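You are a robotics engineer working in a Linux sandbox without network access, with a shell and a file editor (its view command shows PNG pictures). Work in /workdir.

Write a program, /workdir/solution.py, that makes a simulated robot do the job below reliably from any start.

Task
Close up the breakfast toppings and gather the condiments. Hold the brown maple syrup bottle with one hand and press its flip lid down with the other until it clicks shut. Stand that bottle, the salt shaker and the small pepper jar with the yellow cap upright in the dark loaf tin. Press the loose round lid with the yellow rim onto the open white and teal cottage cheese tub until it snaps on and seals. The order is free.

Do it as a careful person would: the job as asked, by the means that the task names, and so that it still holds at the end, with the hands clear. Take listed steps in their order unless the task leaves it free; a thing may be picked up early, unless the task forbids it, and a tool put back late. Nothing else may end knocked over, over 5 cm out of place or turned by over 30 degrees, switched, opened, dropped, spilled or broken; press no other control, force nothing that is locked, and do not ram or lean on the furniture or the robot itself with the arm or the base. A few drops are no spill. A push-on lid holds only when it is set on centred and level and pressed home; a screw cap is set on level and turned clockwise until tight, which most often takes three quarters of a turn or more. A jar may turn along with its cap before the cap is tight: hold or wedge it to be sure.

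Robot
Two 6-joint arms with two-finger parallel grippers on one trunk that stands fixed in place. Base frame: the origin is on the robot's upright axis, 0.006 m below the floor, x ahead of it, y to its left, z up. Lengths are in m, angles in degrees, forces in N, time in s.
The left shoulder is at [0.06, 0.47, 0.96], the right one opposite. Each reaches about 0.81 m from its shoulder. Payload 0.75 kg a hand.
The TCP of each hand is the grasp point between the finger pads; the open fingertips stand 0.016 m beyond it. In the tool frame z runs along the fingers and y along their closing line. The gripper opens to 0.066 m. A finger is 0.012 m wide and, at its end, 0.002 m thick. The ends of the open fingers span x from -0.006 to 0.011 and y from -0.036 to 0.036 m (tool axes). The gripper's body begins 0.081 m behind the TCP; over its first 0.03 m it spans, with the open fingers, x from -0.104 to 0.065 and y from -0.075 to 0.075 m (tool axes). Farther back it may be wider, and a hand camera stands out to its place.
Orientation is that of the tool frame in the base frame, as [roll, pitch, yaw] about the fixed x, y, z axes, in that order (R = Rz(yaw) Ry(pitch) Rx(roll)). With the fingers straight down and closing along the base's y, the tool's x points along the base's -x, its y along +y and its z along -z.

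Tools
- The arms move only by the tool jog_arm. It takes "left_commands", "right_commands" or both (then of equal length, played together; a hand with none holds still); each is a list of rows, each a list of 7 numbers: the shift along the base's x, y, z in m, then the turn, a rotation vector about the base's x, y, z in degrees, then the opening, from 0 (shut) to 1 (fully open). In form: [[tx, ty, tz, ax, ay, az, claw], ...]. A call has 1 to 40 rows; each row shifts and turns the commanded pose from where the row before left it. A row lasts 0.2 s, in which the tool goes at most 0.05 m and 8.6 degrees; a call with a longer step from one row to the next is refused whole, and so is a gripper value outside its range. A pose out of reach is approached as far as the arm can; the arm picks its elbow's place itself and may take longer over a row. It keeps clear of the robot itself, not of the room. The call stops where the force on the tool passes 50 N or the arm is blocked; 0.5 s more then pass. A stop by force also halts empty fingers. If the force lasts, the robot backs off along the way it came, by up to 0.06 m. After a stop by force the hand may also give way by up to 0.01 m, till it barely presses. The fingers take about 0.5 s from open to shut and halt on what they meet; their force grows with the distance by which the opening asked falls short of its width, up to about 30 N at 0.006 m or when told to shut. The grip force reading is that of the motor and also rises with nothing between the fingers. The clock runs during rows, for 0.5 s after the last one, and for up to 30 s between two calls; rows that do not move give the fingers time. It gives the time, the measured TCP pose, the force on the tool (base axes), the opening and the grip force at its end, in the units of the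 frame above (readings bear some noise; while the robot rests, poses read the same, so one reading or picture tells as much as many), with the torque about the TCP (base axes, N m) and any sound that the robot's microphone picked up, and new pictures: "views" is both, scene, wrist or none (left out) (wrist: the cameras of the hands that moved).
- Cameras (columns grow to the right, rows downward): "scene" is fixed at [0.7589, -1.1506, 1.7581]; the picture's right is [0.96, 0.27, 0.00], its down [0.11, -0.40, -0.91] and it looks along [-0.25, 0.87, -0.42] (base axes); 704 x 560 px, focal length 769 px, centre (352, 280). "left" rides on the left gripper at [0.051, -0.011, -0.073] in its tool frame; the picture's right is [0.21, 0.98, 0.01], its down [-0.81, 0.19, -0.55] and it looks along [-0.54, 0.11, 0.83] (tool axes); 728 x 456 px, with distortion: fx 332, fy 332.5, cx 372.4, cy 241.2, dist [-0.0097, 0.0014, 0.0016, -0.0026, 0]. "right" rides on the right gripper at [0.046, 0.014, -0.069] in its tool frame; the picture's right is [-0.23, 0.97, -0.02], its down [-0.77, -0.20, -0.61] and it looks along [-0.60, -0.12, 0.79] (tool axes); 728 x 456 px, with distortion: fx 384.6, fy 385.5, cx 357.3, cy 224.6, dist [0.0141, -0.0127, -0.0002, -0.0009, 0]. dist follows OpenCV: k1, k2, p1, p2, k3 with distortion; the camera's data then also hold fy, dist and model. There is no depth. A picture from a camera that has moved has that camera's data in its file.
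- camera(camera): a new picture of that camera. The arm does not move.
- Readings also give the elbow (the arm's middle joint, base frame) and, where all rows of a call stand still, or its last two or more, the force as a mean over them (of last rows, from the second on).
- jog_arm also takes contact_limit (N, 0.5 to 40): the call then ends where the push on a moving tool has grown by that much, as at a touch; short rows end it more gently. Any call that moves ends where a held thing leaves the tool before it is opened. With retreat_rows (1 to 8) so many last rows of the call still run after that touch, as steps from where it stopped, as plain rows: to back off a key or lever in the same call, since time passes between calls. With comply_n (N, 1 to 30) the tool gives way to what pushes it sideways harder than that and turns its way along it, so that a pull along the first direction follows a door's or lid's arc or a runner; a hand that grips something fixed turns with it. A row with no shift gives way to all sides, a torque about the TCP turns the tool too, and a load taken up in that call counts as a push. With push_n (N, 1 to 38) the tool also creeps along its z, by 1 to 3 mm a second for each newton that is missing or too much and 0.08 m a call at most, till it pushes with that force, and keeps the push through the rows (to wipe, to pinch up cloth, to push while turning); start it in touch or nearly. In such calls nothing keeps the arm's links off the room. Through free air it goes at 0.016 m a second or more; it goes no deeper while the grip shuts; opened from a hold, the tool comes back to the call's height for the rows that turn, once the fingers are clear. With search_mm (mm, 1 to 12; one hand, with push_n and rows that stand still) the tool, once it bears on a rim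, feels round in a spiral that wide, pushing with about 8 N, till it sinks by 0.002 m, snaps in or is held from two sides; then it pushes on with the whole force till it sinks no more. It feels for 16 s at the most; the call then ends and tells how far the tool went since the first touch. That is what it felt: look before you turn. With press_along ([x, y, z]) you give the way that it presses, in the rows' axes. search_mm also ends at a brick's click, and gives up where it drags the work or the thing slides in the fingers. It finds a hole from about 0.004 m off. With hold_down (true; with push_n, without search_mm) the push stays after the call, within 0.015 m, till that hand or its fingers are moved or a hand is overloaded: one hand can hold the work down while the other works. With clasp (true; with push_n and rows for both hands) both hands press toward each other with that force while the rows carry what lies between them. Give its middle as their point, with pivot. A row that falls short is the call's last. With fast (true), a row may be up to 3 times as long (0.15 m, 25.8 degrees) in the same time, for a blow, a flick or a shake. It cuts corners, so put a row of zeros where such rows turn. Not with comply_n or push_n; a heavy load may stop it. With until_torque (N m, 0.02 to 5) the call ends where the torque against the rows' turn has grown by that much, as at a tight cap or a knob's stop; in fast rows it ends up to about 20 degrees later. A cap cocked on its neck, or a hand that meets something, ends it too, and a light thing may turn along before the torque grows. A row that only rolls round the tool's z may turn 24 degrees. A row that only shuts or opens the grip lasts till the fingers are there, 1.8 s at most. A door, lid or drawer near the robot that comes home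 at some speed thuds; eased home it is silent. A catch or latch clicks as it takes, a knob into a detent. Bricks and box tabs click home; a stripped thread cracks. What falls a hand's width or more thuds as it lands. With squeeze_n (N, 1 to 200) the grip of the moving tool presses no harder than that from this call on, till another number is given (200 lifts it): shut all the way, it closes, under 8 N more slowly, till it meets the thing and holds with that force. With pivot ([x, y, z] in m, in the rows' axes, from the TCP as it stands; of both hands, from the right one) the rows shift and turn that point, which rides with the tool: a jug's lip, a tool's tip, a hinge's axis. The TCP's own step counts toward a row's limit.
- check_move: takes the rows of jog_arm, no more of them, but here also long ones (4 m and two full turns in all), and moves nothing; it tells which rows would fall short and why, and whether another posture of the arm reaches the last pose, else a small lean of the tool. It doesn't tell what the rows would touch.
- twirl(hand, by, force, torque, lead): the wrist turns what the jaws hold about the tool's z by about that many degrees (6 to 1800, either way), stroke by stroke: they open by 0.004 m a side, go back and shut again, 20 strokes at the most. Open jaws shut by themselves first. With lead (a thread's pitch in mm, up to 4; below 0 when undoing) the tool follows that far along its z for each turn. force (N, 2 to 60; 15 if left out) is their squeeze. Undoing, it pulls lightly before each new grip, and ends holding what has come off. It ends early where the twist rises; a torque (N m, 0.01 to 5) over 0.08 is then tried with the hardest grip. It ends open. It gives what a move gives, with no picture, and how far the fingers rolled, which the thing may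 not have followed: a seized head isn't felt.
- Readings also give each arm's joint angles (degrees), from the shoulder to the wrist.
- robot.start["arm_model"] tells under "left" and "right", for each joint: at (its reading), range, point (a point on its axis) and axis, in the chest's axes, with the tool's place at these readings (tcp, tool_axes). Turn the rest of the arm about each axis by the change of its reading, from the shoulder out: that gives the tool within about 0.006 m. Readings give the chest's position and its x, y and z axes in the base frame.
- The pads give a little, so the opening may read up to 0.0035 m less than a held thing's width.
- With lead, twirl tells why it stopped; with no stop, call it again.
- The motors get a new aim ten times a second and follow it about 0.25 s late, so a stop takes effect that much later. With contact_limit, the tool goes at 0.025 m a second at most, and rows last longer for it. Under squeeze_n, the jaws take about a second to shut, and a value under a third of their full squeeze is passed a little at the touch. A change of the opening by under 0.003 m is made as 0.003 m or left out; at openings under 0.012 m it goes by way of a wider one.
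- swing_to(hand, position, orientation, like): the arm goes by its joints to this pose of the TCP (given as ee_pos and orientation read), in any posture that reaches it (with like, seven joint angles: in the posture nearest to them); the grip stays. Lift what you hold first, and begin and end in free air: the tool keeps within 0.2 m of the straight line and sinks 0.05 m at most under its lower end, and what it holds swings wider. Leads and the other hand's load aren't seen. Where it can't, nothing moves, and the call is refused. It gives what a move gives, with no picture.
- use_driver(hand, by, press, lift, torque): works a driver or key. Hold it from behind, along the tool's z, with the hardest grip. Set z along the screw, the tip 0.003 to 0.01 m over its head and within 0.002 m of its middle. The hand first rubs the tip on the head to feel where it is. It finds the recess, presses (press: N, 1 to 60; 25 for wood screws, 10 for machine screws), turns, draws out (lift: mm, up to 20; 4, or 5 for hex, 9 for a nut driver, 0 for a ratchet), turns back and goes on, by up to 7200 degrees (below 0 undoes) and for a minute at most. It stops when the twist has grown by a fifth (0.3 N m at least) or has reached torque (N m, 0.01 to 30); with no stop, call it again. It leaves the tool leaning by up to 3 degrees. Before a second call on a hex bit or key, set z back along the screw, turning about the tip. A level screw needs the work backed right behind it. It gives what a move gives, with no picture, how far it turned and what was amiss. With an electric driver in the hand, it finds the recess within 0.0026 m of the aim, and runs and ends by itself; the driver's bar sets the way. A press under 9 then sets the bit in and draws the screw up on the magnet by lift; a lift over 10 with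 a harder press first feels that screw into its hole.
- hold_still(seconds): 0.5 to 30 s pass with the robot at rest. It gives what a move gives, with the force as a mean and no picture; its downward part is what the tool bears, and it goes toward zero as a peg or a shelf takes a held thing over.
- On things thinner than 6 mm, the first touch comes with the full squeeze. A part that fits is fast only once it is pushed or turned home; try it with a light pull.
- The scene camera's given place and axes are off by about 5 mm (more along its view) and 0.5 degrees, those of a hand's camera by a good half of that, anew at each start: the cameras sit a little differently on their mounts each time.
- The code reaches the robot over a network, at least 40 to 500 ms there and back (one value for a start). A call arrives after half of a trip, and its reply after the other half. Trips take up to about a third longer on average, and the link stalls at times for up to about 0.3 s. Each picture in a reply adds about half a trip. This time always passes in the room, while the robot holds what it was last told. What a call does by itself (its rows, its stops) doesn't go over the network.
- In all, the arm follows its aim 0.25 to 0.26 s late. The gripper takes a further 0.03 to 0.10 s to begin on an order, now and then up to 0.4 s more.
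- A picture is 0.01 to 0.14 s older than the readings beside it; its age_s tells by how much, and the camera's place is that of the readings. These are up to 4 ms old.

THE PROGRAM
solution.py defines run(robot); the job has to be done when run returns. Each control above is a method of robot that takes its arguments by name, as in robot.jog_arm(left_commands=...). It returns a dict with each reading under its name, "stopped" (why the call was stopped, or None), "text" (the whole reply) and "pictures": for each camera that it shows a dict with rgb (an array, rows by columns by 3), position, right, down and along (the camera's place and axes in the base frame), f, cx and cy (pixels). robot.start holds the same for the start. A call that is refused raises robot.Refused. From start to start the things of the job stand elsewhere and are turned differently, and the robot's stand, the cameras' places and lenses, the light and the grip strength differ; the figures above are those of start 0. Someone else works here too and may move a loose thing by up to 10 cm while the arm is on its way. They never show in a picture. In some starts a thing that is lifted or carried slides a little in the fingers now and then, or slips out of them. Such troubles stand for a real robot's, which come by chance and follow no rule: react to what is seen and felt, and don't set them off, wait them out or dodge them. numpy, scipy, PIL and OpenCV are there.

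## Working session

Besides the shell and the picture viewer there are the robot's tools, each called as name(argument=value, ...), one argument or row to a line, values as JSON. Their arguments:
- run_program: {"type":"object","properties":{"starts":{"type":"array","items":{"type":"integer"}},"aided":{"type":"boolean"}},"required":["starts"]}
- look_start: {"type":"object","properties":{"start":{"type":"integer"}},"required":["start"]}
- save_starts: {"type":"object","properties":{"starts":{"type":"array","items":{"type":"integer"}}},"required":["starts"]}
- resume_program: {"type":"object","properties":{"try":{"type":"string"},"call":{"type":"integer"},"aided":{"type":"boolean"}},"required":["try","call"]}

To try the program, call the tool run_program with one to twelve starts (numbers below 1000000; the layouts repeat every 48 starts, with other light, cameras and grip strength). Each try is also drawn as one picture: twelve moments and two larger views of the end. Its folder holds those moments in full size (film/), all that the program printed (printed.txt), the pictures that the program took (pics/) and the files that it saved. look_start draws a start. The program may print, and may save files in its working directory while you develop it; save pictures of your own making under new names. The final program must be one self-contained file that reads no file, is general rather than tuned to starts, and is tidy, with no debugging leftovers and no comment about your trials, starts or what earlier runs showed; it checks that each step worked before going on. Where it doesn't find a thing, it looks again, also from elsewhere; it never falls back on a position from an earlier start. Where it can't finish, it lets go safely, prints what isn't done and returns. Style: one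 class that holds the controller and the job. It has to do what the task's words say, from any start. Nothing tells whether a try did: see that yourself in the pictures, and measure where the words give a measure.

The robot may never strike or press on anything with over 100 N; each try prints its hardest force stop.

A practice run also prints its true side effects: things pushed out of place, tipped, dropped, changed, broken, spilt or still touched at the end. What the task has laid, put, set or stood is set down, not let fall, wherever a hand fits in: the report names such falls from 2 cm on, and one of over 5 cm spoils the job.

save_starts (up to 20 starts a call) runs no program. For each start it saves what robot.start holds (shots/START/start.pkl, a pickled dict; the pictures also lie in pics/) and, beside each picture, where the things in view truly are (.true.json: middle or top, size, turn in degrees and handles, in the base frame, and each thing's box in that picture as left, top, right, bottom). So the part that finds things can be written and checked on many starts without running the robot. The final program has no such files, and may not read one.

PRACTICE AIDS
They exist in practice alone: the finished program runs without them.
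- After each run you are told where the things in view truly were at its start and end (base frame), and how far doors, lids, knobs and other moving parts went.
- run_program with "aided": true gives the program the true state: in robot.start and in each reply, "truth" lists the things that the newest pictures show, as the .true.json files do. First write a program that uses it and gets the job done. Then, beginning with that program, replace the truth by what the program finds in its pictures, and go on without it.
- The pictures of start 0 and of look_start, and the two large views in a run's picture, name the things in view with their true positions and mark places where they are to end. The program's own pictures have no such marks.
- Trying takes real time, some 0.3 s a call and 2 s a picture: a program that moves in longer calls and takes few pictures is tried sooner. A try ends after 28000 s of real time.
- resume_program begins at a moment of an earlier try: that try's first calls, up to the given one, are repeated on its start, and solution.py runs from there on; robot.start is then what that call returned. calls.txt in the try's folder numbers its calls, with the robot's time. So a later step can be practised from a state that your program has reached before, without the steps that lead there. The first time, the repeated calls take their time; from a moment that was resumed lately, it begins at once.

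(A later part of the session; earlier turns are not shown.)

```bash
cd /workdir/dev && wc -l parts/*.py && cat parts/00_head.py parts/10_motion.py
```

```text
  176 parts/00_head.py
   95 parts/10_motion.py
   39 parts/15_body.py
  188 parts/20_calib.py
   94 parts/30_map.py
  216 parts/40_things.py
  219 parts/50_plan.py
  163 parts/60_carry.py
   74 parts/70_flap.py
  178 parts/80_lid.py
   22 parts/90_job.py
 1464 total
"""Shut the syrup bottle and the cheese tub, and gather the condiments in the loaf tin.

The hand cameras first survey the counter. Its speckled top ties all pictures together, which
gives the counter's height and the errors of the joints and cameras. Things are found by fitting
their outlines to the pictures, and every move is planned against what has been found.
"""
from functools import cache
from itertools import combinations, product
from types import SimpleNamespace

import cv2
import numpy as np
from scipy import ndimage
from scipy.spatial.distance import cdist
from scipy.spatial.transform import Rotation

HANDS = ("left", "right")
OTHER = {"left": "right", "right": "left"}
SIDE = {"left": 1.0, "right": -1.0}
UP = np.array([0.0, 0.0, 1.0])
DEG = np.pi / 180

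# The arms. Joints run from the waist to the wrist's roll.
SHOULDER = {hand: (np.array([0.06, 0.47 * SIDE[hand], 0.96]), np.eye(3)) for hand in HANDS}
UPPER_ARM, FOREARM, HAND, ELBOW_SET = 0.30585, 0.3, 0.1997, 11.23 * DEG
JOINT_LOW = np.array([-150, -95, 22, -168, -99, -168]) * DEG
JOINT_HIGH = np.array([150, 65, 165, 168, 121, 168]) * DEG
JOINT_PLAY = np.array([0, 0.85, 0.36, 0, 0, 0]) * DEG
OPENING, FINGERTIP = 0.066, 0.016

# Unknowns of the calibration with their expected sizes. Each arm has six joint offsets, the sag
# of three joints, the shift and tilt of its foot, and the shift and turn of its camera. The scene
# camera's shift and turn and the counter's height follow.
ARM_SPREAD = np.r_[np.array([1, 0.7, 1, 3, 3, 3, 0.3, 0.3, 0.2]) * DEG, [0.003] * 3, [0.3 * DEG] * 2,
                   [0.0025] * 3, [0.2 * DEG] * 3]
SPREAD = np.r_[ARM_SPREAD, ARM_SPREAD, [0.007] * 3, [0.5 * DEG] * 3, 0.1]
UNKNOWNS = {"left": slice(0, 20), "right": slice(20, 40), "scene": slice(40, 46)}
USUAL_COUNTER = 0.86
#CONSTANTS

def require(condition, trouble):
    if not condition:
        raise RuntimeError(trouble)


def first(option):
    return option[0]


def unit(vector):
    vector = np.asarray(vector, float)
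    return vector / np.linalg.norm(vector, axis=-1, keepdims=True)


def wrap(angle):
    return (angle + np.pi) % (2 * np.pi) - np.pi


def heading(angle):
    """Level unit vector(s) at an angle from the base's x axis."""
    return np.stack([np.cos(angle), np.sin(angle), np.zeros_like(angle)], -1)


def bearing(vector):
    return np.arctan2(vector[..., 1], vector[..., 0])


def rot_y(angle):
    c, s = np.cos(angle), np.sin(angle)
    return np.array([[c, 0, s], [0, 1.0, 0], [-s, 0, c]])


def rot_z(angle):
    c, s = np.cos(angle), np.sin(angle)
    return np.array([[c, -s, 0], [s, c, 0], [0, 0, 1.0]])


def rotation(vector):
    return cv2.Rodrigues(np.asarray(vector, float))[0]


def turn_between(start, end):
    return Rotation.from_matrix(end @ start.T).as_rotvec()


def tool_axes(yaw, lean, roll=0.0):
    """Fingers down, leant forward towards the heading `yaw`, then rolled about themselves."""
    return rot_z(yaw) @ rot_y(np.pi - lean) @ rot_z(roll)


def elbow(shoulder, q):
    return shoulder[0] + UPPER_ARM * shoulder[1] @ rot_z(q[0]) @ rot_y(q[1] + ELBOW_SET)[:, 2]


def forward(shoulder, q):
    """Position and axes of the tool at the joint angles q."""
    forearm = shoulder[1] @ rot_z(q[0]) @ rot_y(q[1] + q[2])
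    axes = forearm @ rot_z(q[3]) @ rot_y(q[4]) @ rot_z(q[5])
    return elbow(shoulder, q) + FOREARM * forearm[:, 2] + HAND * axes[:, 2], axes


def jacobian(shoulder, q):
    """The shift and turn of the tool for a turn of each joint."""
    position, axes = forward(shoulder, q)
    moved = (forward(shoulder, q + step) for step in 1e-5 * np.eye(6))
    return np.array([np.r_[there - position, turn_between(axes, turned)] for there, turned in moved]).T / 1e-5


def inverse(shoulder, position, axes, bend=1):
    """Joint angles for a tool pose with the wrist bent to the side `bend`, or None."""
    wrist = (position - HAND * axes[:, 2] - shoulder[0]) @ shoulder[1]
    cosine = (wrist @ wrist - UPPER_ARM**2 - FOREARM**2) / (2 * UPPER_ARM * FOREARM)
    if abs(cosine) > 1:
        return None
    fold = np.arccos(cosine)
    lift = np.arctan2(np.hypot(*wrist[:2]), wrist[2]) - np.arctan2(
        FOREARM * np.sin(fold), UPPER_ARM + FOREARM * cosine)
    m = (shoulder[1] @ rot_z(bearing(wrist)) @ rot_y(lift + fold)).T @ axes
    s = np.sign(bend)
    q = np.array([bearing(wrist), lift - ELBOW_SET, fold + ELBOW_SET,
                  np.arctan2(s * m[1, 2], s * m[0, 2]), s * np.arccos(min(m[2, 2], 1.0)),
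                  np.arctan2(s * m[2, 1], -s * m[2, 0])])
    return q if (q > JOINT_LOW).all() and (q < JOINT_HIGH).all() else None


def project(view, points):
    """Pixels (column, row) of points of the base frame; far outside for what is out of sight."""
    local = (points - view.position) @ view.axes
    depth = np.maximum(local[..., 2], 1e-4)
    x, y = np.clip(local[..., 0] / depth, -1.7, 1.7), np.clip(local[..., 1] / depth, -1.2, 1.2)
    k1, k2, p1, p2, k3 = view.distortion
    r = x * x + y * y
    radial = 1 + r * (k1 + r * (k2 + r * k3))
    return np.stack([x * radial + 2 * p1 * x * y + p2 * (r + 2 * x * x),
                     y * radial + p1 * (r + 2 * y * y) + 2 * p2 * x * y],
                    -1) * view.lens.diagonal()[:2] + view.lens[:2, 2]


def rays(view, pixels):
    """Unit directions in the base frame along which pixels look."""
    pixels = np.asarray(pixels, float).reshape(-1, 1, 2)
    flat = cv2.undistortPoints(pixels, view.lens, view.distortion).reshape(-1, 2)
    return unit(np.c_[flat, np.ones(len(flat))]) @ view.axes.T


def on_level(origin, directions, height):
    """Where rays meet a level plane."""
    return origin + directions * (height - origin[..., 2:]) / directions[..., 2:]


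def level_grid(low, high, step, height):
    x, y = np.meshgrid(np.arange(low[0], high[0], step), np.arange(low[1], high[1], step),
                       indexing="ij")
    return np.stack([x, y, np.full_like(x, height)], -1)


def sample(image, pixels):
    """The image at a two-dimensional array of pixels; zero outside."""
    return cv2.remap(image, pixels.astype(np.float32), None, cv2.INTER_LINEAR)

#FUNCTIONS

class Job:
    """The controller of both arms and the job that they do."""

    def __init__(self, robot):
        self.robot = robot
        self.reading = robot.start
        self.aim = {hand: self.joints(hand) for hand in HANDS}
        self.play = {hand: np.zeros(6) for hand in HANDS}
        self.opening = {hand: min(robot.start[hand + "_width"], OPENING) for hand in HANDS}
        self.errors = np.zeros(len(SPREAD))
        self.shoulder = dict(SHOULDER)
        self.views = []
        self.ties = []
#INIT

    # ---------------------------------------------------------------- moving the arms

    def joints(self, hand):
        """The joint angles as read, counted the same way for both arms."""
        q = np.delete(self.reading[hand + "_joint angles"], 2) * DEG
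        q[[0, 3, 5]] *= -SIDE[hand]
        return q

    def posture(self, hand):
        """The true joint angles."""
        q = self.joints(hand)
        return q + self.joint_errors(hand, q)

    def pose(self, hand):
        return forward(self.shoulder[hand], self.posture(hand))

    def rows_for(self, hand, path):
        """Rows that lead through true postures, allowing for the joints' sag and sticking."""
        last = self.posture(hand)
        sag = self.aim[hand] - self.joints(hand) - self.play[hand]
        rows = []
        for q in path:
            moving = np.abs(q - last) > 0.08 * DEG
            self.play[hand] = np.where(moving, np.sign(q - last) * JOINT_PLAY, self.play[hand])
            last = np.where(moving, q, last)
            aim = q - self.joint_errors(hand, q) + sag + self.play[hand]
            here, here_axes = forward(SHOULDER[hand], self.aim[hand])
            there, there_axes = forward(SHOULDER[hand], aim)
            step = np.r_[there - here, turn_between(here_axes, there_axes) / DEG]
            parts = 1 + int(max(np.linalg.norm(step[:3]) / 0.049, np.linalg.norm(step[3:]) / 8.4))
            rows += [[*map(float, step / parts), self.opening[hand] / OPENING]] * parts
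            self.aim[hand] = aim
        return rows

    def follow(self, paths, rest=0, **options):
        """Play paths of postures, one for each hand that moves. True if they ran to their end."""
        rows = {hand: self.rows_for(hand, path) for hand, path in paths.items()}
        count = max(max(map(len, rows.values())) + rest, 1)
        for hand, own in rows.items():
            own += [[0.0] * 6 + [self.opening[hand] / OPENING]] * (count - len(own))
        for done in range(0, count, 40):
            commands = {hand + "_commands": own[done:done + 40] for hand, own in rows.items()}
            self.reading = self.robot.jog_arm(**commands, **options)
            if self.reading["stopped"] or "out of reach" in self.reading["text"]:
                for hand in paths:
                    self.forget_aim(hand)
                return False
        return True

    def forget_aim(self, hand):
        """Start over from the readings after the robot has changed its aim by itself."""
        self.aim[hand], self.play[hand] = self.joints(hand), np.zeros(6)

    def joint_path(self, hand, start, end, step=0.04):
        """Postures evenly spaced in the joints, at most `step` of tool travel apart."""
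        poses = [forward(self.shoulder[hand], q) for q in np.linspace(start, end, 9)]
        travel = max(max(np.linalg.norm(b[0] - a[0]), 0.32 * np.linalg.norm(turn_between(a[1], b[1])))
                     for a, b in zip(poses, poses[1:]))
        return list(np.linspace(start, end, 2 + int(8 * travel / step))[1:])

    def straight_path(self, hand, start, position, axes=None, step=0.02):
        """Postures along a straight line of the tool, or None where the arm cannot follow it."""
        here, here_axes = forward(self.shoulder[hand], start)
        turn = np.zeros(3) if axes is None else turn_between(here_axes, axes)
        count = 1 + int(max(np.linalg.norm(position - here), 0.2 * np.linalg.norm(turn)) / step)
        path = [start]
        for part in np.arange(1, count + 1) / count:
            q = inverse(self.shoulder[hand], here + part * (position - here), rotation(part * turn) @ here_axes, start[4])
            if q is None or np.abs(q - path[-1]).max() > 30 * DEG:
                return None
            path.append(q)
        return path[1:]

    def settle(self, hand, goal, tolerance=0.0012):
        """Nudge the tool to its pose in a posture, sparing the big joints, which stick the most."""
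        position, axes = forward(self.shoulder[hand], goal)
        weights = np.repeat([1, 0.04], 3)
        for _ in range(3):
            q, (here, here_axes) = self.posture(hand), self.pose(hand)
            miss = weights * np.r_[position - here, turn_between(here_axes, axes)]
            if np.linalg.norm(miss) < tolerance:
                return
            slopes = weights[:, None] * jacobian(self.shoulder[hand], q)
            for used in ([0, 3, 4, 5], [0, 2, 3, 4, 5], [0, 1, 2, 3, 4, 5]):
                change = np.linalg.lstsq(slopes[:, used], miss, rcond=0.02)[0]
                if np.linalg.norm(miss - slopes[:, used] @ change) < 0.7 * tolerance:
                    break
            q[used] += change
            self.move(hand, [q], rest=2)

    def set_fingers(self, hand, opening, rest=3, **options):
        self.opening[hand] = float(np.clip(opening, 0, OPENING))
        self.follow({hand: []}, rest, **options)
        return self.reading[hand + "_width"]
```

```bash
cd /workdir/dev && cat parts/15_body.py parts/50_plan.py
```

```text
#CONSTANTS

# The hand as balls (x, y, z, radius) in the tool frame. A finger is given by cross-sections: z, its
# span in x and its span in y from the pad outwards.
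FINGER = np.array([
    (x, (inner + outer) / 2, z, (outer - inner) / 2 + 0.0008)
    for z, low, high, inner, outer in (
        (0.014, -0.004, 0.008, 0.0, 0.003), (0.008, -0.007, 0.010, 0.001, 0.006),
        (0.0, -0.011, 0.012, 0.002, 0.009), (-0.012, -0.017, 0.015, 0.003, 0.014),
        (-0.027, -0.025, 0.019, 0.004, 0.021), (-0.045, -0.034, 0.023, 0.004, 0.027),
        (-0.064, -0.030, 0.018, 0.003, 0.024))
    for x in np.linspace(low + (outer - inner) / 2, high - (outer - inner) / 2, 3)])
PALM = np.array(
    [(x, y, -0.086, 0.017) for x in (-0.021, 0.008) for y in np.linspace(-0.064, 0.064, 6)]
    + [(x, y, z, 0.018) for x, z in ((-0.092, -0.111), (-0.066, -0.121)) for y in (-0.012, 0.012)]
    + [(-0.006, 0.0, z, 0.037) for z in (-0.122, -0.16, -0.2)])
#INIT
        self.mount = {}
        for hand in HANDS:
            position, axes = forward(SHOULDER[hand], self.joints(hand))
            self.mount[hand] = (robot.start["pictures"][hand]["position"] - position) @ axes
#BODY

    def hand_balls(self, hand, opening):
        """Both fingers, the camera and the palm, in the tool frame."""
        finger = FINGER + [0, opening / 2, 0, 0]
        camera = [*(self.mount[hand] + [0.005, 0, -0.008]), 0.015]
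        return np.vstack([finger, finger * [1, -1, 1, 1], camera, PALM])

    def arm_balls(self, hand, q, opening):
        """The hand, the forearm, the upper arm and the arm's foot, in the base frame."""
        shoulder = self.shoulder[hand]
        position, axes = forward(shoulder, q)
        balls, bend = self.hand_balls(hand, opening), elbow(shoulder, q)
        balls[:, :3] = position + balls[:, :3] @ axes.T
        parts = np.arange(1, 7)[:, None] / 6
        forearm = balls[-1] + parts * ([*bend, 0.045] - balls[-1])
        upper = forearm[-1] + parts * ([*shoulder[0], 0.06] - forearm[-1])
        return np.vstack([balls, forearm, upper, [*(shoulder[0] - 0.09 * UP), 0.085]])
#CONSTANTS

# The top of the trunk's platform, its front and its half width.
PLATFORM_TOP, PLATFORM_FRONT, PLATFORM_SIDE = 0.833, 0.18, 0.6
#FUNCTIONS

def outside(*distances):
    """The distance to a box, given the distances beyond its faces along each axis."""
    distances = np.array(distances)
    return np.sqrt((np.maximum(distances, 0)**2).sum(0)) + np.minimum(distances.max(0), 0)


def distance_to(thing, points):
    x, y, z = np.moveaxis((points - thing.position) @ thing.axes / thing.size, -1, 0)
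    length, width, height = SIZES[thing.name]
    if thing.name == "tin":
        wall = outside(np.abs(x) - length + 0.03, np.abs(y) - width + 0.03) - 0.03
        inner = np.interp(z, (0.005, height), (0.024, 0.009))
        return thing.size[0] * outside(np.maximum(wall, -inner - wall), z - height)
    if thing.name == "bottle":
        length, width = (np.interp(z, (0.108, 0.157), (half, 0.02)) for half in (length, width))
    distance = thing.size[0] * outside(np.hypot(np.maximum(np.abs(x) - length + width, 0), y) - width,
                                       np.abs(z - height / 2) - height / 2)
    if thing.name == "bottle" and thing.flap > 0:
        middle, axes = flap_pose(thing, thing.flap)
        x, y, z = np.moveaxis((points - middle) @ axes, -1, 0)
        return np.minimum(distance, outside(np.hypot(x, y) - 0.022, np.abs(z) - 0.005))
    return distance


def skin(thing):
    """Points spread over a thing."""
    return thing.position + mesh(thing.name)[0][:, ::5].reshape(-1, 3) * thing.size @ thing.axes.T


def carried(thing, pose):
    """A thing that is given in the tool frame, in the base frame."""
    return changed(thing, position=pose[0] + pose[1] @ thing.position, axes=pose[1] @ thing.axes)


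def in_tool(thing, pose):
    return changed(thing, position=(thing.position - pose[0]) @ pose[1], axes=pose[1].T @ thing.axes)


def strain(path):
    """A cost for postures near the joints' limits or with a straight wrist."""
    low = np.where(np.arange(6) == 4, 22 * DEG, JOINT_LOW)
    return 2 * np.exp(-np.minimum(path - low, JOINT_HIGH - path) / DEG / [5, 5, 10, 5, 7, 5]).sum(-1)


def squeeze(gap, scale=0.008):
    """A cost for passing close to something."""
    return 4 * np.exp(np.minimum(-gap / scale, 20))

#INIT
        self.load = dict.fromkeys(HANDS)
        self.clutter_gaps = {}
#BODY

    # ---------------------------------------------------------------- planning moves

    def map_obstacles(self):
        """Keep the distances to what stands on the counter besides the things of the job."""
        grid = level_grid(MAP_LOW, MAP_HIGH, CELL, self.counter)
        foreign = grid @ self.inward > self.edge + 0.015
        for thing in self.things.values():
            foreign &= ~ndimage.binary_fill_holes(distance_to(thing, grid) < 0.035)
        for low, high in ((0.02, 0.04), (0.05, 0.07), (0.08, CLUTTER_HEIGHT)):
            taken = ndimage.binary_opening(foreign & (self.clutter > low), np.ones((5, 5)))
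            self.clutter_gaps[high] = np.float32(CELL * ndimage.distance_transform_edt(~taken) - 0.015)

    def crowding(self, hand, path, opening, load=None, touch=(), other=None, scale=0.008):
        """For each posture, a cost for how near the arm and its load come to anything.

        The fingers may meet what `touch` names. `other` holds the balls of the other arm.
        """
        balls = np.array([self.arm_balls(hand, q, width)[:-4] for q, width in zip(path, np.broadcast_to(opening, len(path)))])
        if load:
            points = np.array([skin(carried(load, forward(self.shoulder[hand], q))) for q in path])
            balls = np.concatenate([balls, np.pad(points, ((0, 0), (0, 0), (0, 1)))], 1)
        points, radii = balls[..., :3], balls[..., 3]
        x, y, z = np.moveaxis(points, -1, 0)
        gaps = {name: distance_to(thing, points) for name, thing in self.things.items()}
        gaps["counter"] = outside(self.edge - points @ self.inward, z - self.counter)
        gaps["platform"] = outside(x - PLATFORM_FRONT, np.abs(y) - PLATFORM_SIDE, z - PLATFORM_TOP)
        gaps["head"] = np.hypot(x + 0.19, y) - 0.1
        if other is not None:
            gaps["arm"] = (cdist(other[:, :3], points.reshape(-1, 3)) - other[:, 3:]).min(0).reshape(x.shape)
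        for name in set(touch) & set(gaps):
            gaps[name][:, :2 * len(FINGER)] = 1
        clutter = np.min([outside(on_map(layer, points), z - self.counter - height)
                          for height, layer in self.clutter_gaps.items()], 0)
        return (squeeze((np.min(list(gaps.values()), 0) - radii).min(1), scale)
                + np.clip(2 - (clutter - radii).min(1) / 0.01, 0, 4))

    def trace(self, hand, poses):
        """The postures for a row of tool poses, or None unless the arm passes smoothly through them."""
        path = []
        for position, axes in poses:
            q = inverse(self.shoulder[hand], position, axes)
            if q is None or q[4] < 15 * DEG or (path and np.abs(q - path[-1]).max() > 50 * DEG):
                return None
            path.append(q)

    def balls(self, hand):
        return self.arm_balls(hand, self.posture(hand), self.reading[hand + "_width"])

    def way_cost(self, hand, path):
        """The cost of a free move: its length, its nearness to things and the tilt of its load."""
        load, path = self.load[hand], np.array(path)
        cost = self.crowding(hand, path, max(self.opening[hand], self.reading[hand + "_width"]), load,
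                             other=self.balls(OTHER[hand]), scale=0.012)
        cost = cost + 10 * np.maximum(cost - 3, 0) + 0.2 * strain(path)
        if load:
            up = UP @ self.pose(hand)[1]
            tilts = np.array([np.linalg.norm(forward(self.shoulder[hand], q)[1] @ up - UP) for q in path])
            cost += (tilts / 0.45)**4
        return (cost + 0.05).sum()

    def go(self, hand, goal):
        """Move freely to a posture: up and in as far as needed, across, and down again."""
        start, step = self.posture(hand), 0.025 if self.load[hand] else 0.04
        ends = []
        for q in (start, goal):
            position = forward(self.shoulder[hand], q)[0]
            paths = (self.straight_path(hand, q, position + rise * UP - back * heading(q[0]), step=0.025)
                     for rise, back in product((0, 0.05, 0.1, 0.16, 0.24), (0, 0.07, 0.15)))
            ends.append([(self.way_cost(hand, path), path) for path in paths if path])
        best, route = np.inf, None
        for (leave, out), (arrive, back) in sorted(product(*ends), key=lambda pair: pair[0][0] + pair[1][0]):
            if leave + arrive < best:
                across = self.joint_path(hand, out[-1], back[-1], step)
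                if leave + arrive + 0.05 * len(across) < best:
                    cost = leave + arrive + self.way_cost(hand, across)
                    if cost < best:
                        best, route = cost, out + across + back[::-1] + [goal]
        require(best < 80, "no free way for the arm")
        self.move(hand, route, rest=1)

    def move(self, hand, path, **options):
        require(path, "a move is out of reach")
        require(self.follow({hand: path}, **options), f"a move fell short: {self.reading['stopped']}")

    def line(self, hand, position, axes=None, step=0.015, tolerance=None):
        """Move the tool in a straight line."""
        path = self.straight_path(hand, self.posture(hand), position, axes, step)
        self.move(hand, path, rest=2 if tolerance else 0)
        if tolerance:
            self.settle(hand, path[-1], tolerance)

    def park(self, hand):
        home = inverse(SHOULDER[hand], SHOULDER[hand][0] + [0.22, 0, 0.27], tool_axes(0, 10 * DEG))
        if np.abs(self.posture(hand) - home).max() > 5 * DEG:
            self.go(hand, home)

    # ---------------------------------------------------------------- looking again

    def viewpoints(self, hand, target, distance, count):
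        """Postures from which a hand's camera sees a point from different sides, with their costs."""
        options, radial = [], bearing(target - SHOULDER[hand][0])
        sight = unit([0, 0, 0.03] - self.mount[hand])
        for turn, lean, roll, far in self.random.uniform((-1.3, 0, -2.8, 0), (1.3, 1.2, 2.8, 1), (400, 4)):
            axes = tool_axes(radial + turn, lean, roll)
            path = self.trace(hand, [(target - axes @ (self.mount[hand] + (distance + 0.4 * far**3) * sight), axes)])
            if path is not None:
                slant = np.arccos(-(axes @ sight)[2])
                options.append((6 * far**3 + (abs(slant - 0.55) / 0.35)**3, path[0], axes @ sight))
        if not options:
            return []
        costs, postures, sights = map(np.array, zip(*options))
        costs += strain(postures) + self.crowding(hand, postures, OPENING, scale=0.03)**3
        chosen, q = [], self.posture(hand)
        for _ in range(count):
            best = (costs + 0.3 * np.abs(postures - q).max(1)).argmin()
            q = postures[best]
            chosen.append((costs[best], q))
            costs += 3 * np.maximum(1 - np.linalg.norm(sights - sights[best], axis=1) / 0.8, 0)
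        return [option for option in chosen if option[0] < 15]

    def look_at(self, target, distance=0.25, count=2, hand=None):
        """Picture a point from several sides."""
        hand = hand or min(HANDS, key=lambda hand: np.linalg.norm(target - SHOULDER[hand][0]))
        views = []
        self.opening[hand] = OPENING
        for _, q in self.viewpoints(hand, target, distance, count):
            self.go(hand, q)
            views += self.take_pictures([hand], scene=not views)
        return views

    def near(self, position, radius):
        """The cells of the counter's map round a point."""
        grid = level_grid(MAP_LOW, MAP_HIGH, CELL, position[2])
        return (np.linalg.norm(grid - position, axis=2) < radius) & (grid @ self.inward > self.edge)

    def notice(self, views):
        """Follow things that the pictures show to have moved, and give their names."""
        moved = []
        for name, thing in self.things.items():
            here = self.fit_standing(thing, views)
            if here.sight > 0.5 and here.fit < 0.6 * thing.usual:
                found = self.search(thing, self.unhidden(views, thing), self.near(thing.position, 0.12))
                if (found.fit > max(0.7 * thing.usual, here.fit + 0.15)
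                        and np.linalg.norm(found.position - thing.position) > 0.008):
                    self.things[name] = found
                    moved.append(name)
        return moved

    def locate(self, name, hand=None):
        """Find a thing anew from near by, looking farther round if it is not there."""
        thing, views = self.things[name], []
        for radius, distance in ((0.03, 0.24), (0.15, 0.32), (0.35, 0.4)):
            views += self.look_at(thing.position + SIZES[name][2] / 2 * UP, distance, 2, hand)
            found = self.search(thing, views, self.near(thing.position, radius))
            if found.fit > 0.65 * thing.usual:
                self.things[name] = found
                self.notice(views)
                return views
        raise RuntimeError(f"the {name} is not to be seen")
```

```bash
cd /workdir/dev && cat parts/60_carry.py parts/70_flap.py
```

```text
#CONSTANTS

# Where things are gripped: the height, the width there, the leans of the tool, and the step between
# the sides from which it may come.
GRIPS = {"jar": ((0.072, 0.046, range(0, 76, 15), 20),), "salt": ((0.068, 0.037, range(0, 76, 15), 20),),
         "bottle": ((0.1, 0.0495, (50, 60, 70, 80), 180), (0.169, 0.04, range(0, 76, 15), 20))}
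PAD = 0.009
#FUNCTIONS

def grip_pose(thing, grip, back=0.0, rise=0.0):
    """The tool's pose for a grip on a standing thing, drawn back along itself or raised."""
    axes = thing.axes @ tool_axes(grip.side, grip.lean, grip.roll)
    return thing.position + (grip.height * thing.size[2] + rise) * UP - (PAD + back) * axes[:, 2], axes


def stand_off(thing, grip):
    """How far the tool has to be drawn back for the fingers to be clear of a thing."""
    length, _, height = SIZES[thing.name]
    return 0.025 + min((height - grip.height) / np.cos(grip.lean), length / max(np.sin(grip.lean), 0.1))

#BODY

    # ---------------------------------------------------------------- carrying things

    def lift_height(self, thing):
        return SIZES["tin"][2] * thing.size[2] + 0.02 if self.in_tin(thing) else 0.03

    def in_tin(self, thing):
        tin = self.things["tin"]
        return (np.abs((thing.position - tin.position) @ tin.axes) < tin.size * SIZES["tin"]).all()

    def grips(self, thing, hands=HANDS, wanted=None):
        """The usable grips on a thing as it stands. Grips that hold it alike have the same key."""
        known, self.things = self.things, {**self.things, thing.name: thing}
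        found, lift = {}, self.lift_height(thing)
        for hand, (height, width, leans, step), roll in product(hands, GRIPS[thing.name], (0, 180)):
            for lean, side in product(leans, range(0, 360, step)):
                key = (hand, height, lean, roll, side * (thing.name == "bottle"))
                if wanted is not None and key not in wanted:
                    continue
                grip = SimpleNamespace(hand=hand, height=height, width=width * thing.size[0], thing=thing,
                                       side=side * DEG, lean=lean * DEG, roll=roll * DEG)
                path = self.trace(hand, (grip_pose(thing, grip, *offset) for offset in (
                    (0, lift), (0, 0), (stand_off(thing, grip) / 2, 0), (stand_off(thing, grip), 0))))
                if path is not None:
                    grip.path = path
                    grip.cost = (strain(path).max() + 0.3 * (lean / 45 - 0.7)**2
                                 + self.crowding(hand, path, grip.width + 0.018, touch=[thing.name]).max())
                    if grip.cost < (found[key].cost if key in found else 7):
                        found[key] = grip
        self.things = known
        return found

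    def standing_cost(self, thing):
        """A cost for how near a thing would stand to others."""
        points = skin(thing)
        gap = min(distance_to(other, points).min() for other in self.things.values() if other.name != thing.name)
        return squeeze(gap, 0.006 if self.in_tin(thing) else 0.015)

    def free_stands(self, thing, yaws):
        """Poses between the arms in which a thing may be stood for a while, with their costs."""
        along = np.cross(UP, self.inward)
        spots = [(self.edge + depth) * self.inward + side * along + self.counter * UP
                 for depth, side in product((0.055, 0.1, 0.145), np.arange(-0.25, 0.26, 0.05))]
        spots = [(8 * max(np.linalg.norm(spot - SHOULDER[hand][0]) - 0.5 for hand in HANDS), spot) for spot in spots
                 if min(on_map(layer, spot) for layer in self.clutter_gaps.values()) > 0.05]
        spots += [(4, np.array([PLATFORM_FRONT - 0.06, y, PLATFORM_TOP])) for y in (-0.06, 0.06)]
        stands = [(cost, changed(thing, position=spot, axes=rot_z(yaw))) for (cost, spot), yaw in product(spots, yaws)]
        stands = [(cost + 3 * self.standing_cost(stand), stand) for cost, stand in stands if not self.in_tin(stand)]
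        return sorted((option for option in stands if option[0] < 6), key=first)

    def best_carry(self, picks, goals):
        """The cheapest pair of like grips on a thing where it is and at one of its goals."""
        best = (np.inf, None, None)
        for cost, goal in sorted(goals, key=first):
            wanted = {key for key, pick in picks.items() if cost + pick.cost + 0.3 < best[0]}
            for key, place in self.grips(goal, {key[0] for key in wanted}, wanted).items():
                if cost + picks[key].cost + place.cost < best[0]:
                    best = (cost + picks[key].cost + place.cost, picks[key], place)
        return best

    def plan_carry(self, name, goals):
        """Grips that take a thing to a goal, or else to a stand from which it can go on."""
        thing = self.things[name]
        picks = self.grips(thing)
        best = self.best_carry(picks, goals)
        if best[0] > 6:
            places = {}
            for cost, goal in sorted(goals, key=first)[:24]:
                for key, place in self.grips(goal).items():
                    places[key] = min(places.get(key, np.inf), cost + place.cost)
            floor = 3 + min(places.values(), default=np.inf) + min((pick.cost for pick in picks.values()), default=np.inf)
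            for cost, stand in self.free_stands(thing, np.arange(8 if name == "bottle" else 1) * 45 * DEG)[:40]:
                if floor + cost + 1 < best[0]:
                    grips = self.grips(stand)
                    onward = min((grip.cost + places.get(key, np.inf) for key, grip in grips.items()), default=np.inf)
                    for key in grips.keys() & picks.keys():
                        total = 3 + cost + picks[key].cost + grips[key].cost + onward
                        if total < best[0]:
                            best = (total, picks[key], grips[key])
        require(best[1], f"no grip takes the {name} to its place")
        return best

    def confirm(self, name, hand):
        """Check from close by that nothing was moved, and give the thing as this hand's camera sees it."""
        thing, views = self.things[name], self.take_pictures([hand], scene=True)
        require(not self.notice(views), "something was moved")
        seen = self.fit_standing(thing, [view for view in views if view.camera == hand])
        require(seen.fit > 0.4 * thing.usual and np.linalg.norm(seen.position - thing.position) < 0.015,
                f"the {name} is not where it was")
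        self.things[name] = seen
        return seen

    def grasp(self, grip):
        hand, name = grip.hand, grip.thing.name
        self.park(OTHER[hand])
        self.opening[hand] = OPENING
        self.go(hand, grip.path[-1])
        thing = self.confirm(name, hand)
        self.opening[hand] = min(grip.width + 0.02, OPENING)
        self.line(hand, *grip_pose(thing, grip, stand_off(thing, grip) - 0.01), tolerance=0.002)
        self.line(hand, *grip_pose(thing, grip), step=0.01, tolerance=0.0012)
        width = self.set_fingers(hand, 0)
        require(abs(width - grip.width) < 0.009, f"the fingers missed the {name}")

    def release(self, hand, back):
        """Open the fingers a little and draw them back."""
        self.load[hand] = None
        self.set_fingers(hand, self.reading[hand + "_width"] + 0.018)
        position, axes = self.pose(hand)
        self.line(hand, position - back * axes[:, 2], step=0.01)

    def carry(self, name, goals):
        """Take a thing one stage towards the best of its goals."""
        _, pick, place = self.plan_carry(name, goals)
        hand, goal = pick.hand, place.thing
        self.grasp(pick)
        thing = self.things.pop(name)
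        self.load[hand] = in_tool(thing, self.pose(hand))
        self.line(hand, *grip_pose(thing, pick, rise=self.lift_height(thing)), step=0.008)
        self.go(hand, place.path[0])
        self.settle(hand, place.path[0], 0.002)
        self.take_pictures([hand], scene=True)
        self.line(hand, *grip_pose(goal, place, rise=0.012), step=0.012, tolerance=0.002)
        self.line(hand, *grip_pose(goal, place, rise=-0.003), step=0.004)
        self.things[name] = goal
        self.release(hand, stand_off(goal, place))
        self.locate(name, hand)

    def slots(self, name):
        """Poses of a thing in the tin, with costs that fill the tin from its far end."""
        tin, thing = self.things["tin"], self.things[name]
        away = min((tin.position - SHOULDER[hand][0] for hand in HANDS), key=np.linalg.norm)
        axes = tin.axes if away @ tin.axes[:, 0] > 0 else tin.axes @ rot_z(np.pi)
        yaws, sides = (range(0, 360, 20), [0]) if name == "bottle" else ([0], [-0.01, 0, 0.01])
        later = sum(other != name and not self.in_tin(self.things[other]) for other in GRIPS)
        slots = []
        for x, y, yaw in product(np.arange(0.072, 0.058 * later - 0.075, -0.012), sides, yaws):
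            slot = changed(thing, position=tin.position + axes @ (tin.size * [x, y, 0.005]), axes=axes @ rot_z(yaw * DEG))
            cost = self.standing_cost(slot)
            if cost < 2:
                slots.append((2 * cost + 30 * (0.072 - x) * (later > 0), slot))
        return sorted(slots, key=first)[:60]
#CONSTANTS

# The way of the fingertips that shuts the flip lid: behind and above its hinge.
SWEEP = ((0.058, 0.045), (0.058, -0.004), (0.036, 0.002), (0.018, 0.018), (0.0, 0.028), (-0.016, 0.026), (-0.026, 0.02),
         (-0.029, 0.014))
#FUNCTIONS

def sweep_poses(bottle, stance):
    axes = bottle.axes @ stance
    return [(bottle.position + bottle.axes @ (HINGE * bottle.size[2] + [0, y * bottle.size[2], z])
             - FINGERTIP * axes[:, 2], axes) for y, z in SWEEP]

#BODY

    # ---------------------------------------------------------------- the bottle's flip lid

    def plan_shutting(self, bottle):
        """The cheapest grip on the bottle with a stance in which the other hand shuts its lid."""
        holds = self.grips(bottle, wanted=set(product(HANDS, *zip(GRIPS["bottle"][0][:1]), GRIPS["bottle"][0][2], (0, 180), (0, 180))))
        holds = sorted(holds.values(), key=lambda grip: grip.cost)
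        known, self.things = self.things, {**self.things, "bottle": bottle}
        best = (np.inf, None, None)
        for hand, turn, lean, roll in product({OTHER[grip.hand] for grip in holds}, range(-45, 46, 15), (35, 45, 55, 65), (0, 180)):
            stance = tool_axes((turn - 90) * DEG, lean * DEG, roll * DEG)
            ramp = np.arctan2(-stance[1, 2], -stance[2, 2]) - roll / 15 * DEG
            path = self.trace(hand, sweep_poses(bottle, stance)) if ramp > bottle.flap - 112 * DEG else None
            if path is not None:
                for hold in holds:
                    cost = hold.cost + strain(path).max() + (turn / 45)**2 + (lean / 50)**4
                    if hold.hand != hand and cost < best[0]:
                        other = self.arm_balls(hold.hand, hold.path[1], hold.width)
                        cost += self.crowding(hand, path, 0, touch=["bottle"], other=other).max()
                        best = min(best, (cost, hold, stance), key=first)
        self.things = known
        return best

    def press(self, hand):
        """Press down ever harder until something clicks, then ease off. Tells whether it did."""
        clicked = False
        for force in (12, 22, 30, 35, 12, 1):
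            if force < 15 or not clicked:
                self.follow({hand: []}, 18, push_n=force, press_along=[0, 0, -1])
                clicked |= any(word in self.reading["text"].partition("heard")[2] for word in ("click", "snap"))
        self.forget_aim(hand)
        self.line(hand, self.pose(hand)[0] + 0.035 * UP)
        return clicked

    def shut_bottle(self):
        """Hold the bottle where both hands reach it, swing its lid over and press it until it clicks."""
        bottle = self.things["bottle"]
        cost, hold, stance = self.plan_shutting(bottle)
        if cost > 4:
            goals, least = [], cost - 2
            for own, stand in self.free_stands(bottle, np.arange(-40, 221, 20) * DEG):
                if own < least:
                    goals.append((own + self.plan_shutting(stand)[0], stand))
                    least = min(least, goals[-1][0])
            if least < cost - 2:
                self.carry("bottle", [(2 * own, stand) for own, stand in goals if own < min(least + 2, cost - 2)])
                return
        require(hold, "the bottle cannot be reached with both hands")
        self.grasp(hold)
        hand = OTHER[hold.hand]
        self.opening[hand] = 0.03
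        self.go(hand, self.trace(hand, sweep_poses(bottle, stance))[0])
        bottle = self.confirm("bottle", hand)
        self.set_fingers(hand, 0)
        for position, axes in sweep_poses(bottle, stance)[1:]:
            self.line(hand, position, axes, step=0.006)
        if self.press(hand):
            self.things["bottle"] = changed(bottle, flap=0)
        self.take_pictures(HANDS, True)
        self.park(hand)
        self.release(hold.hand, stand_off(bottle, hold))
```

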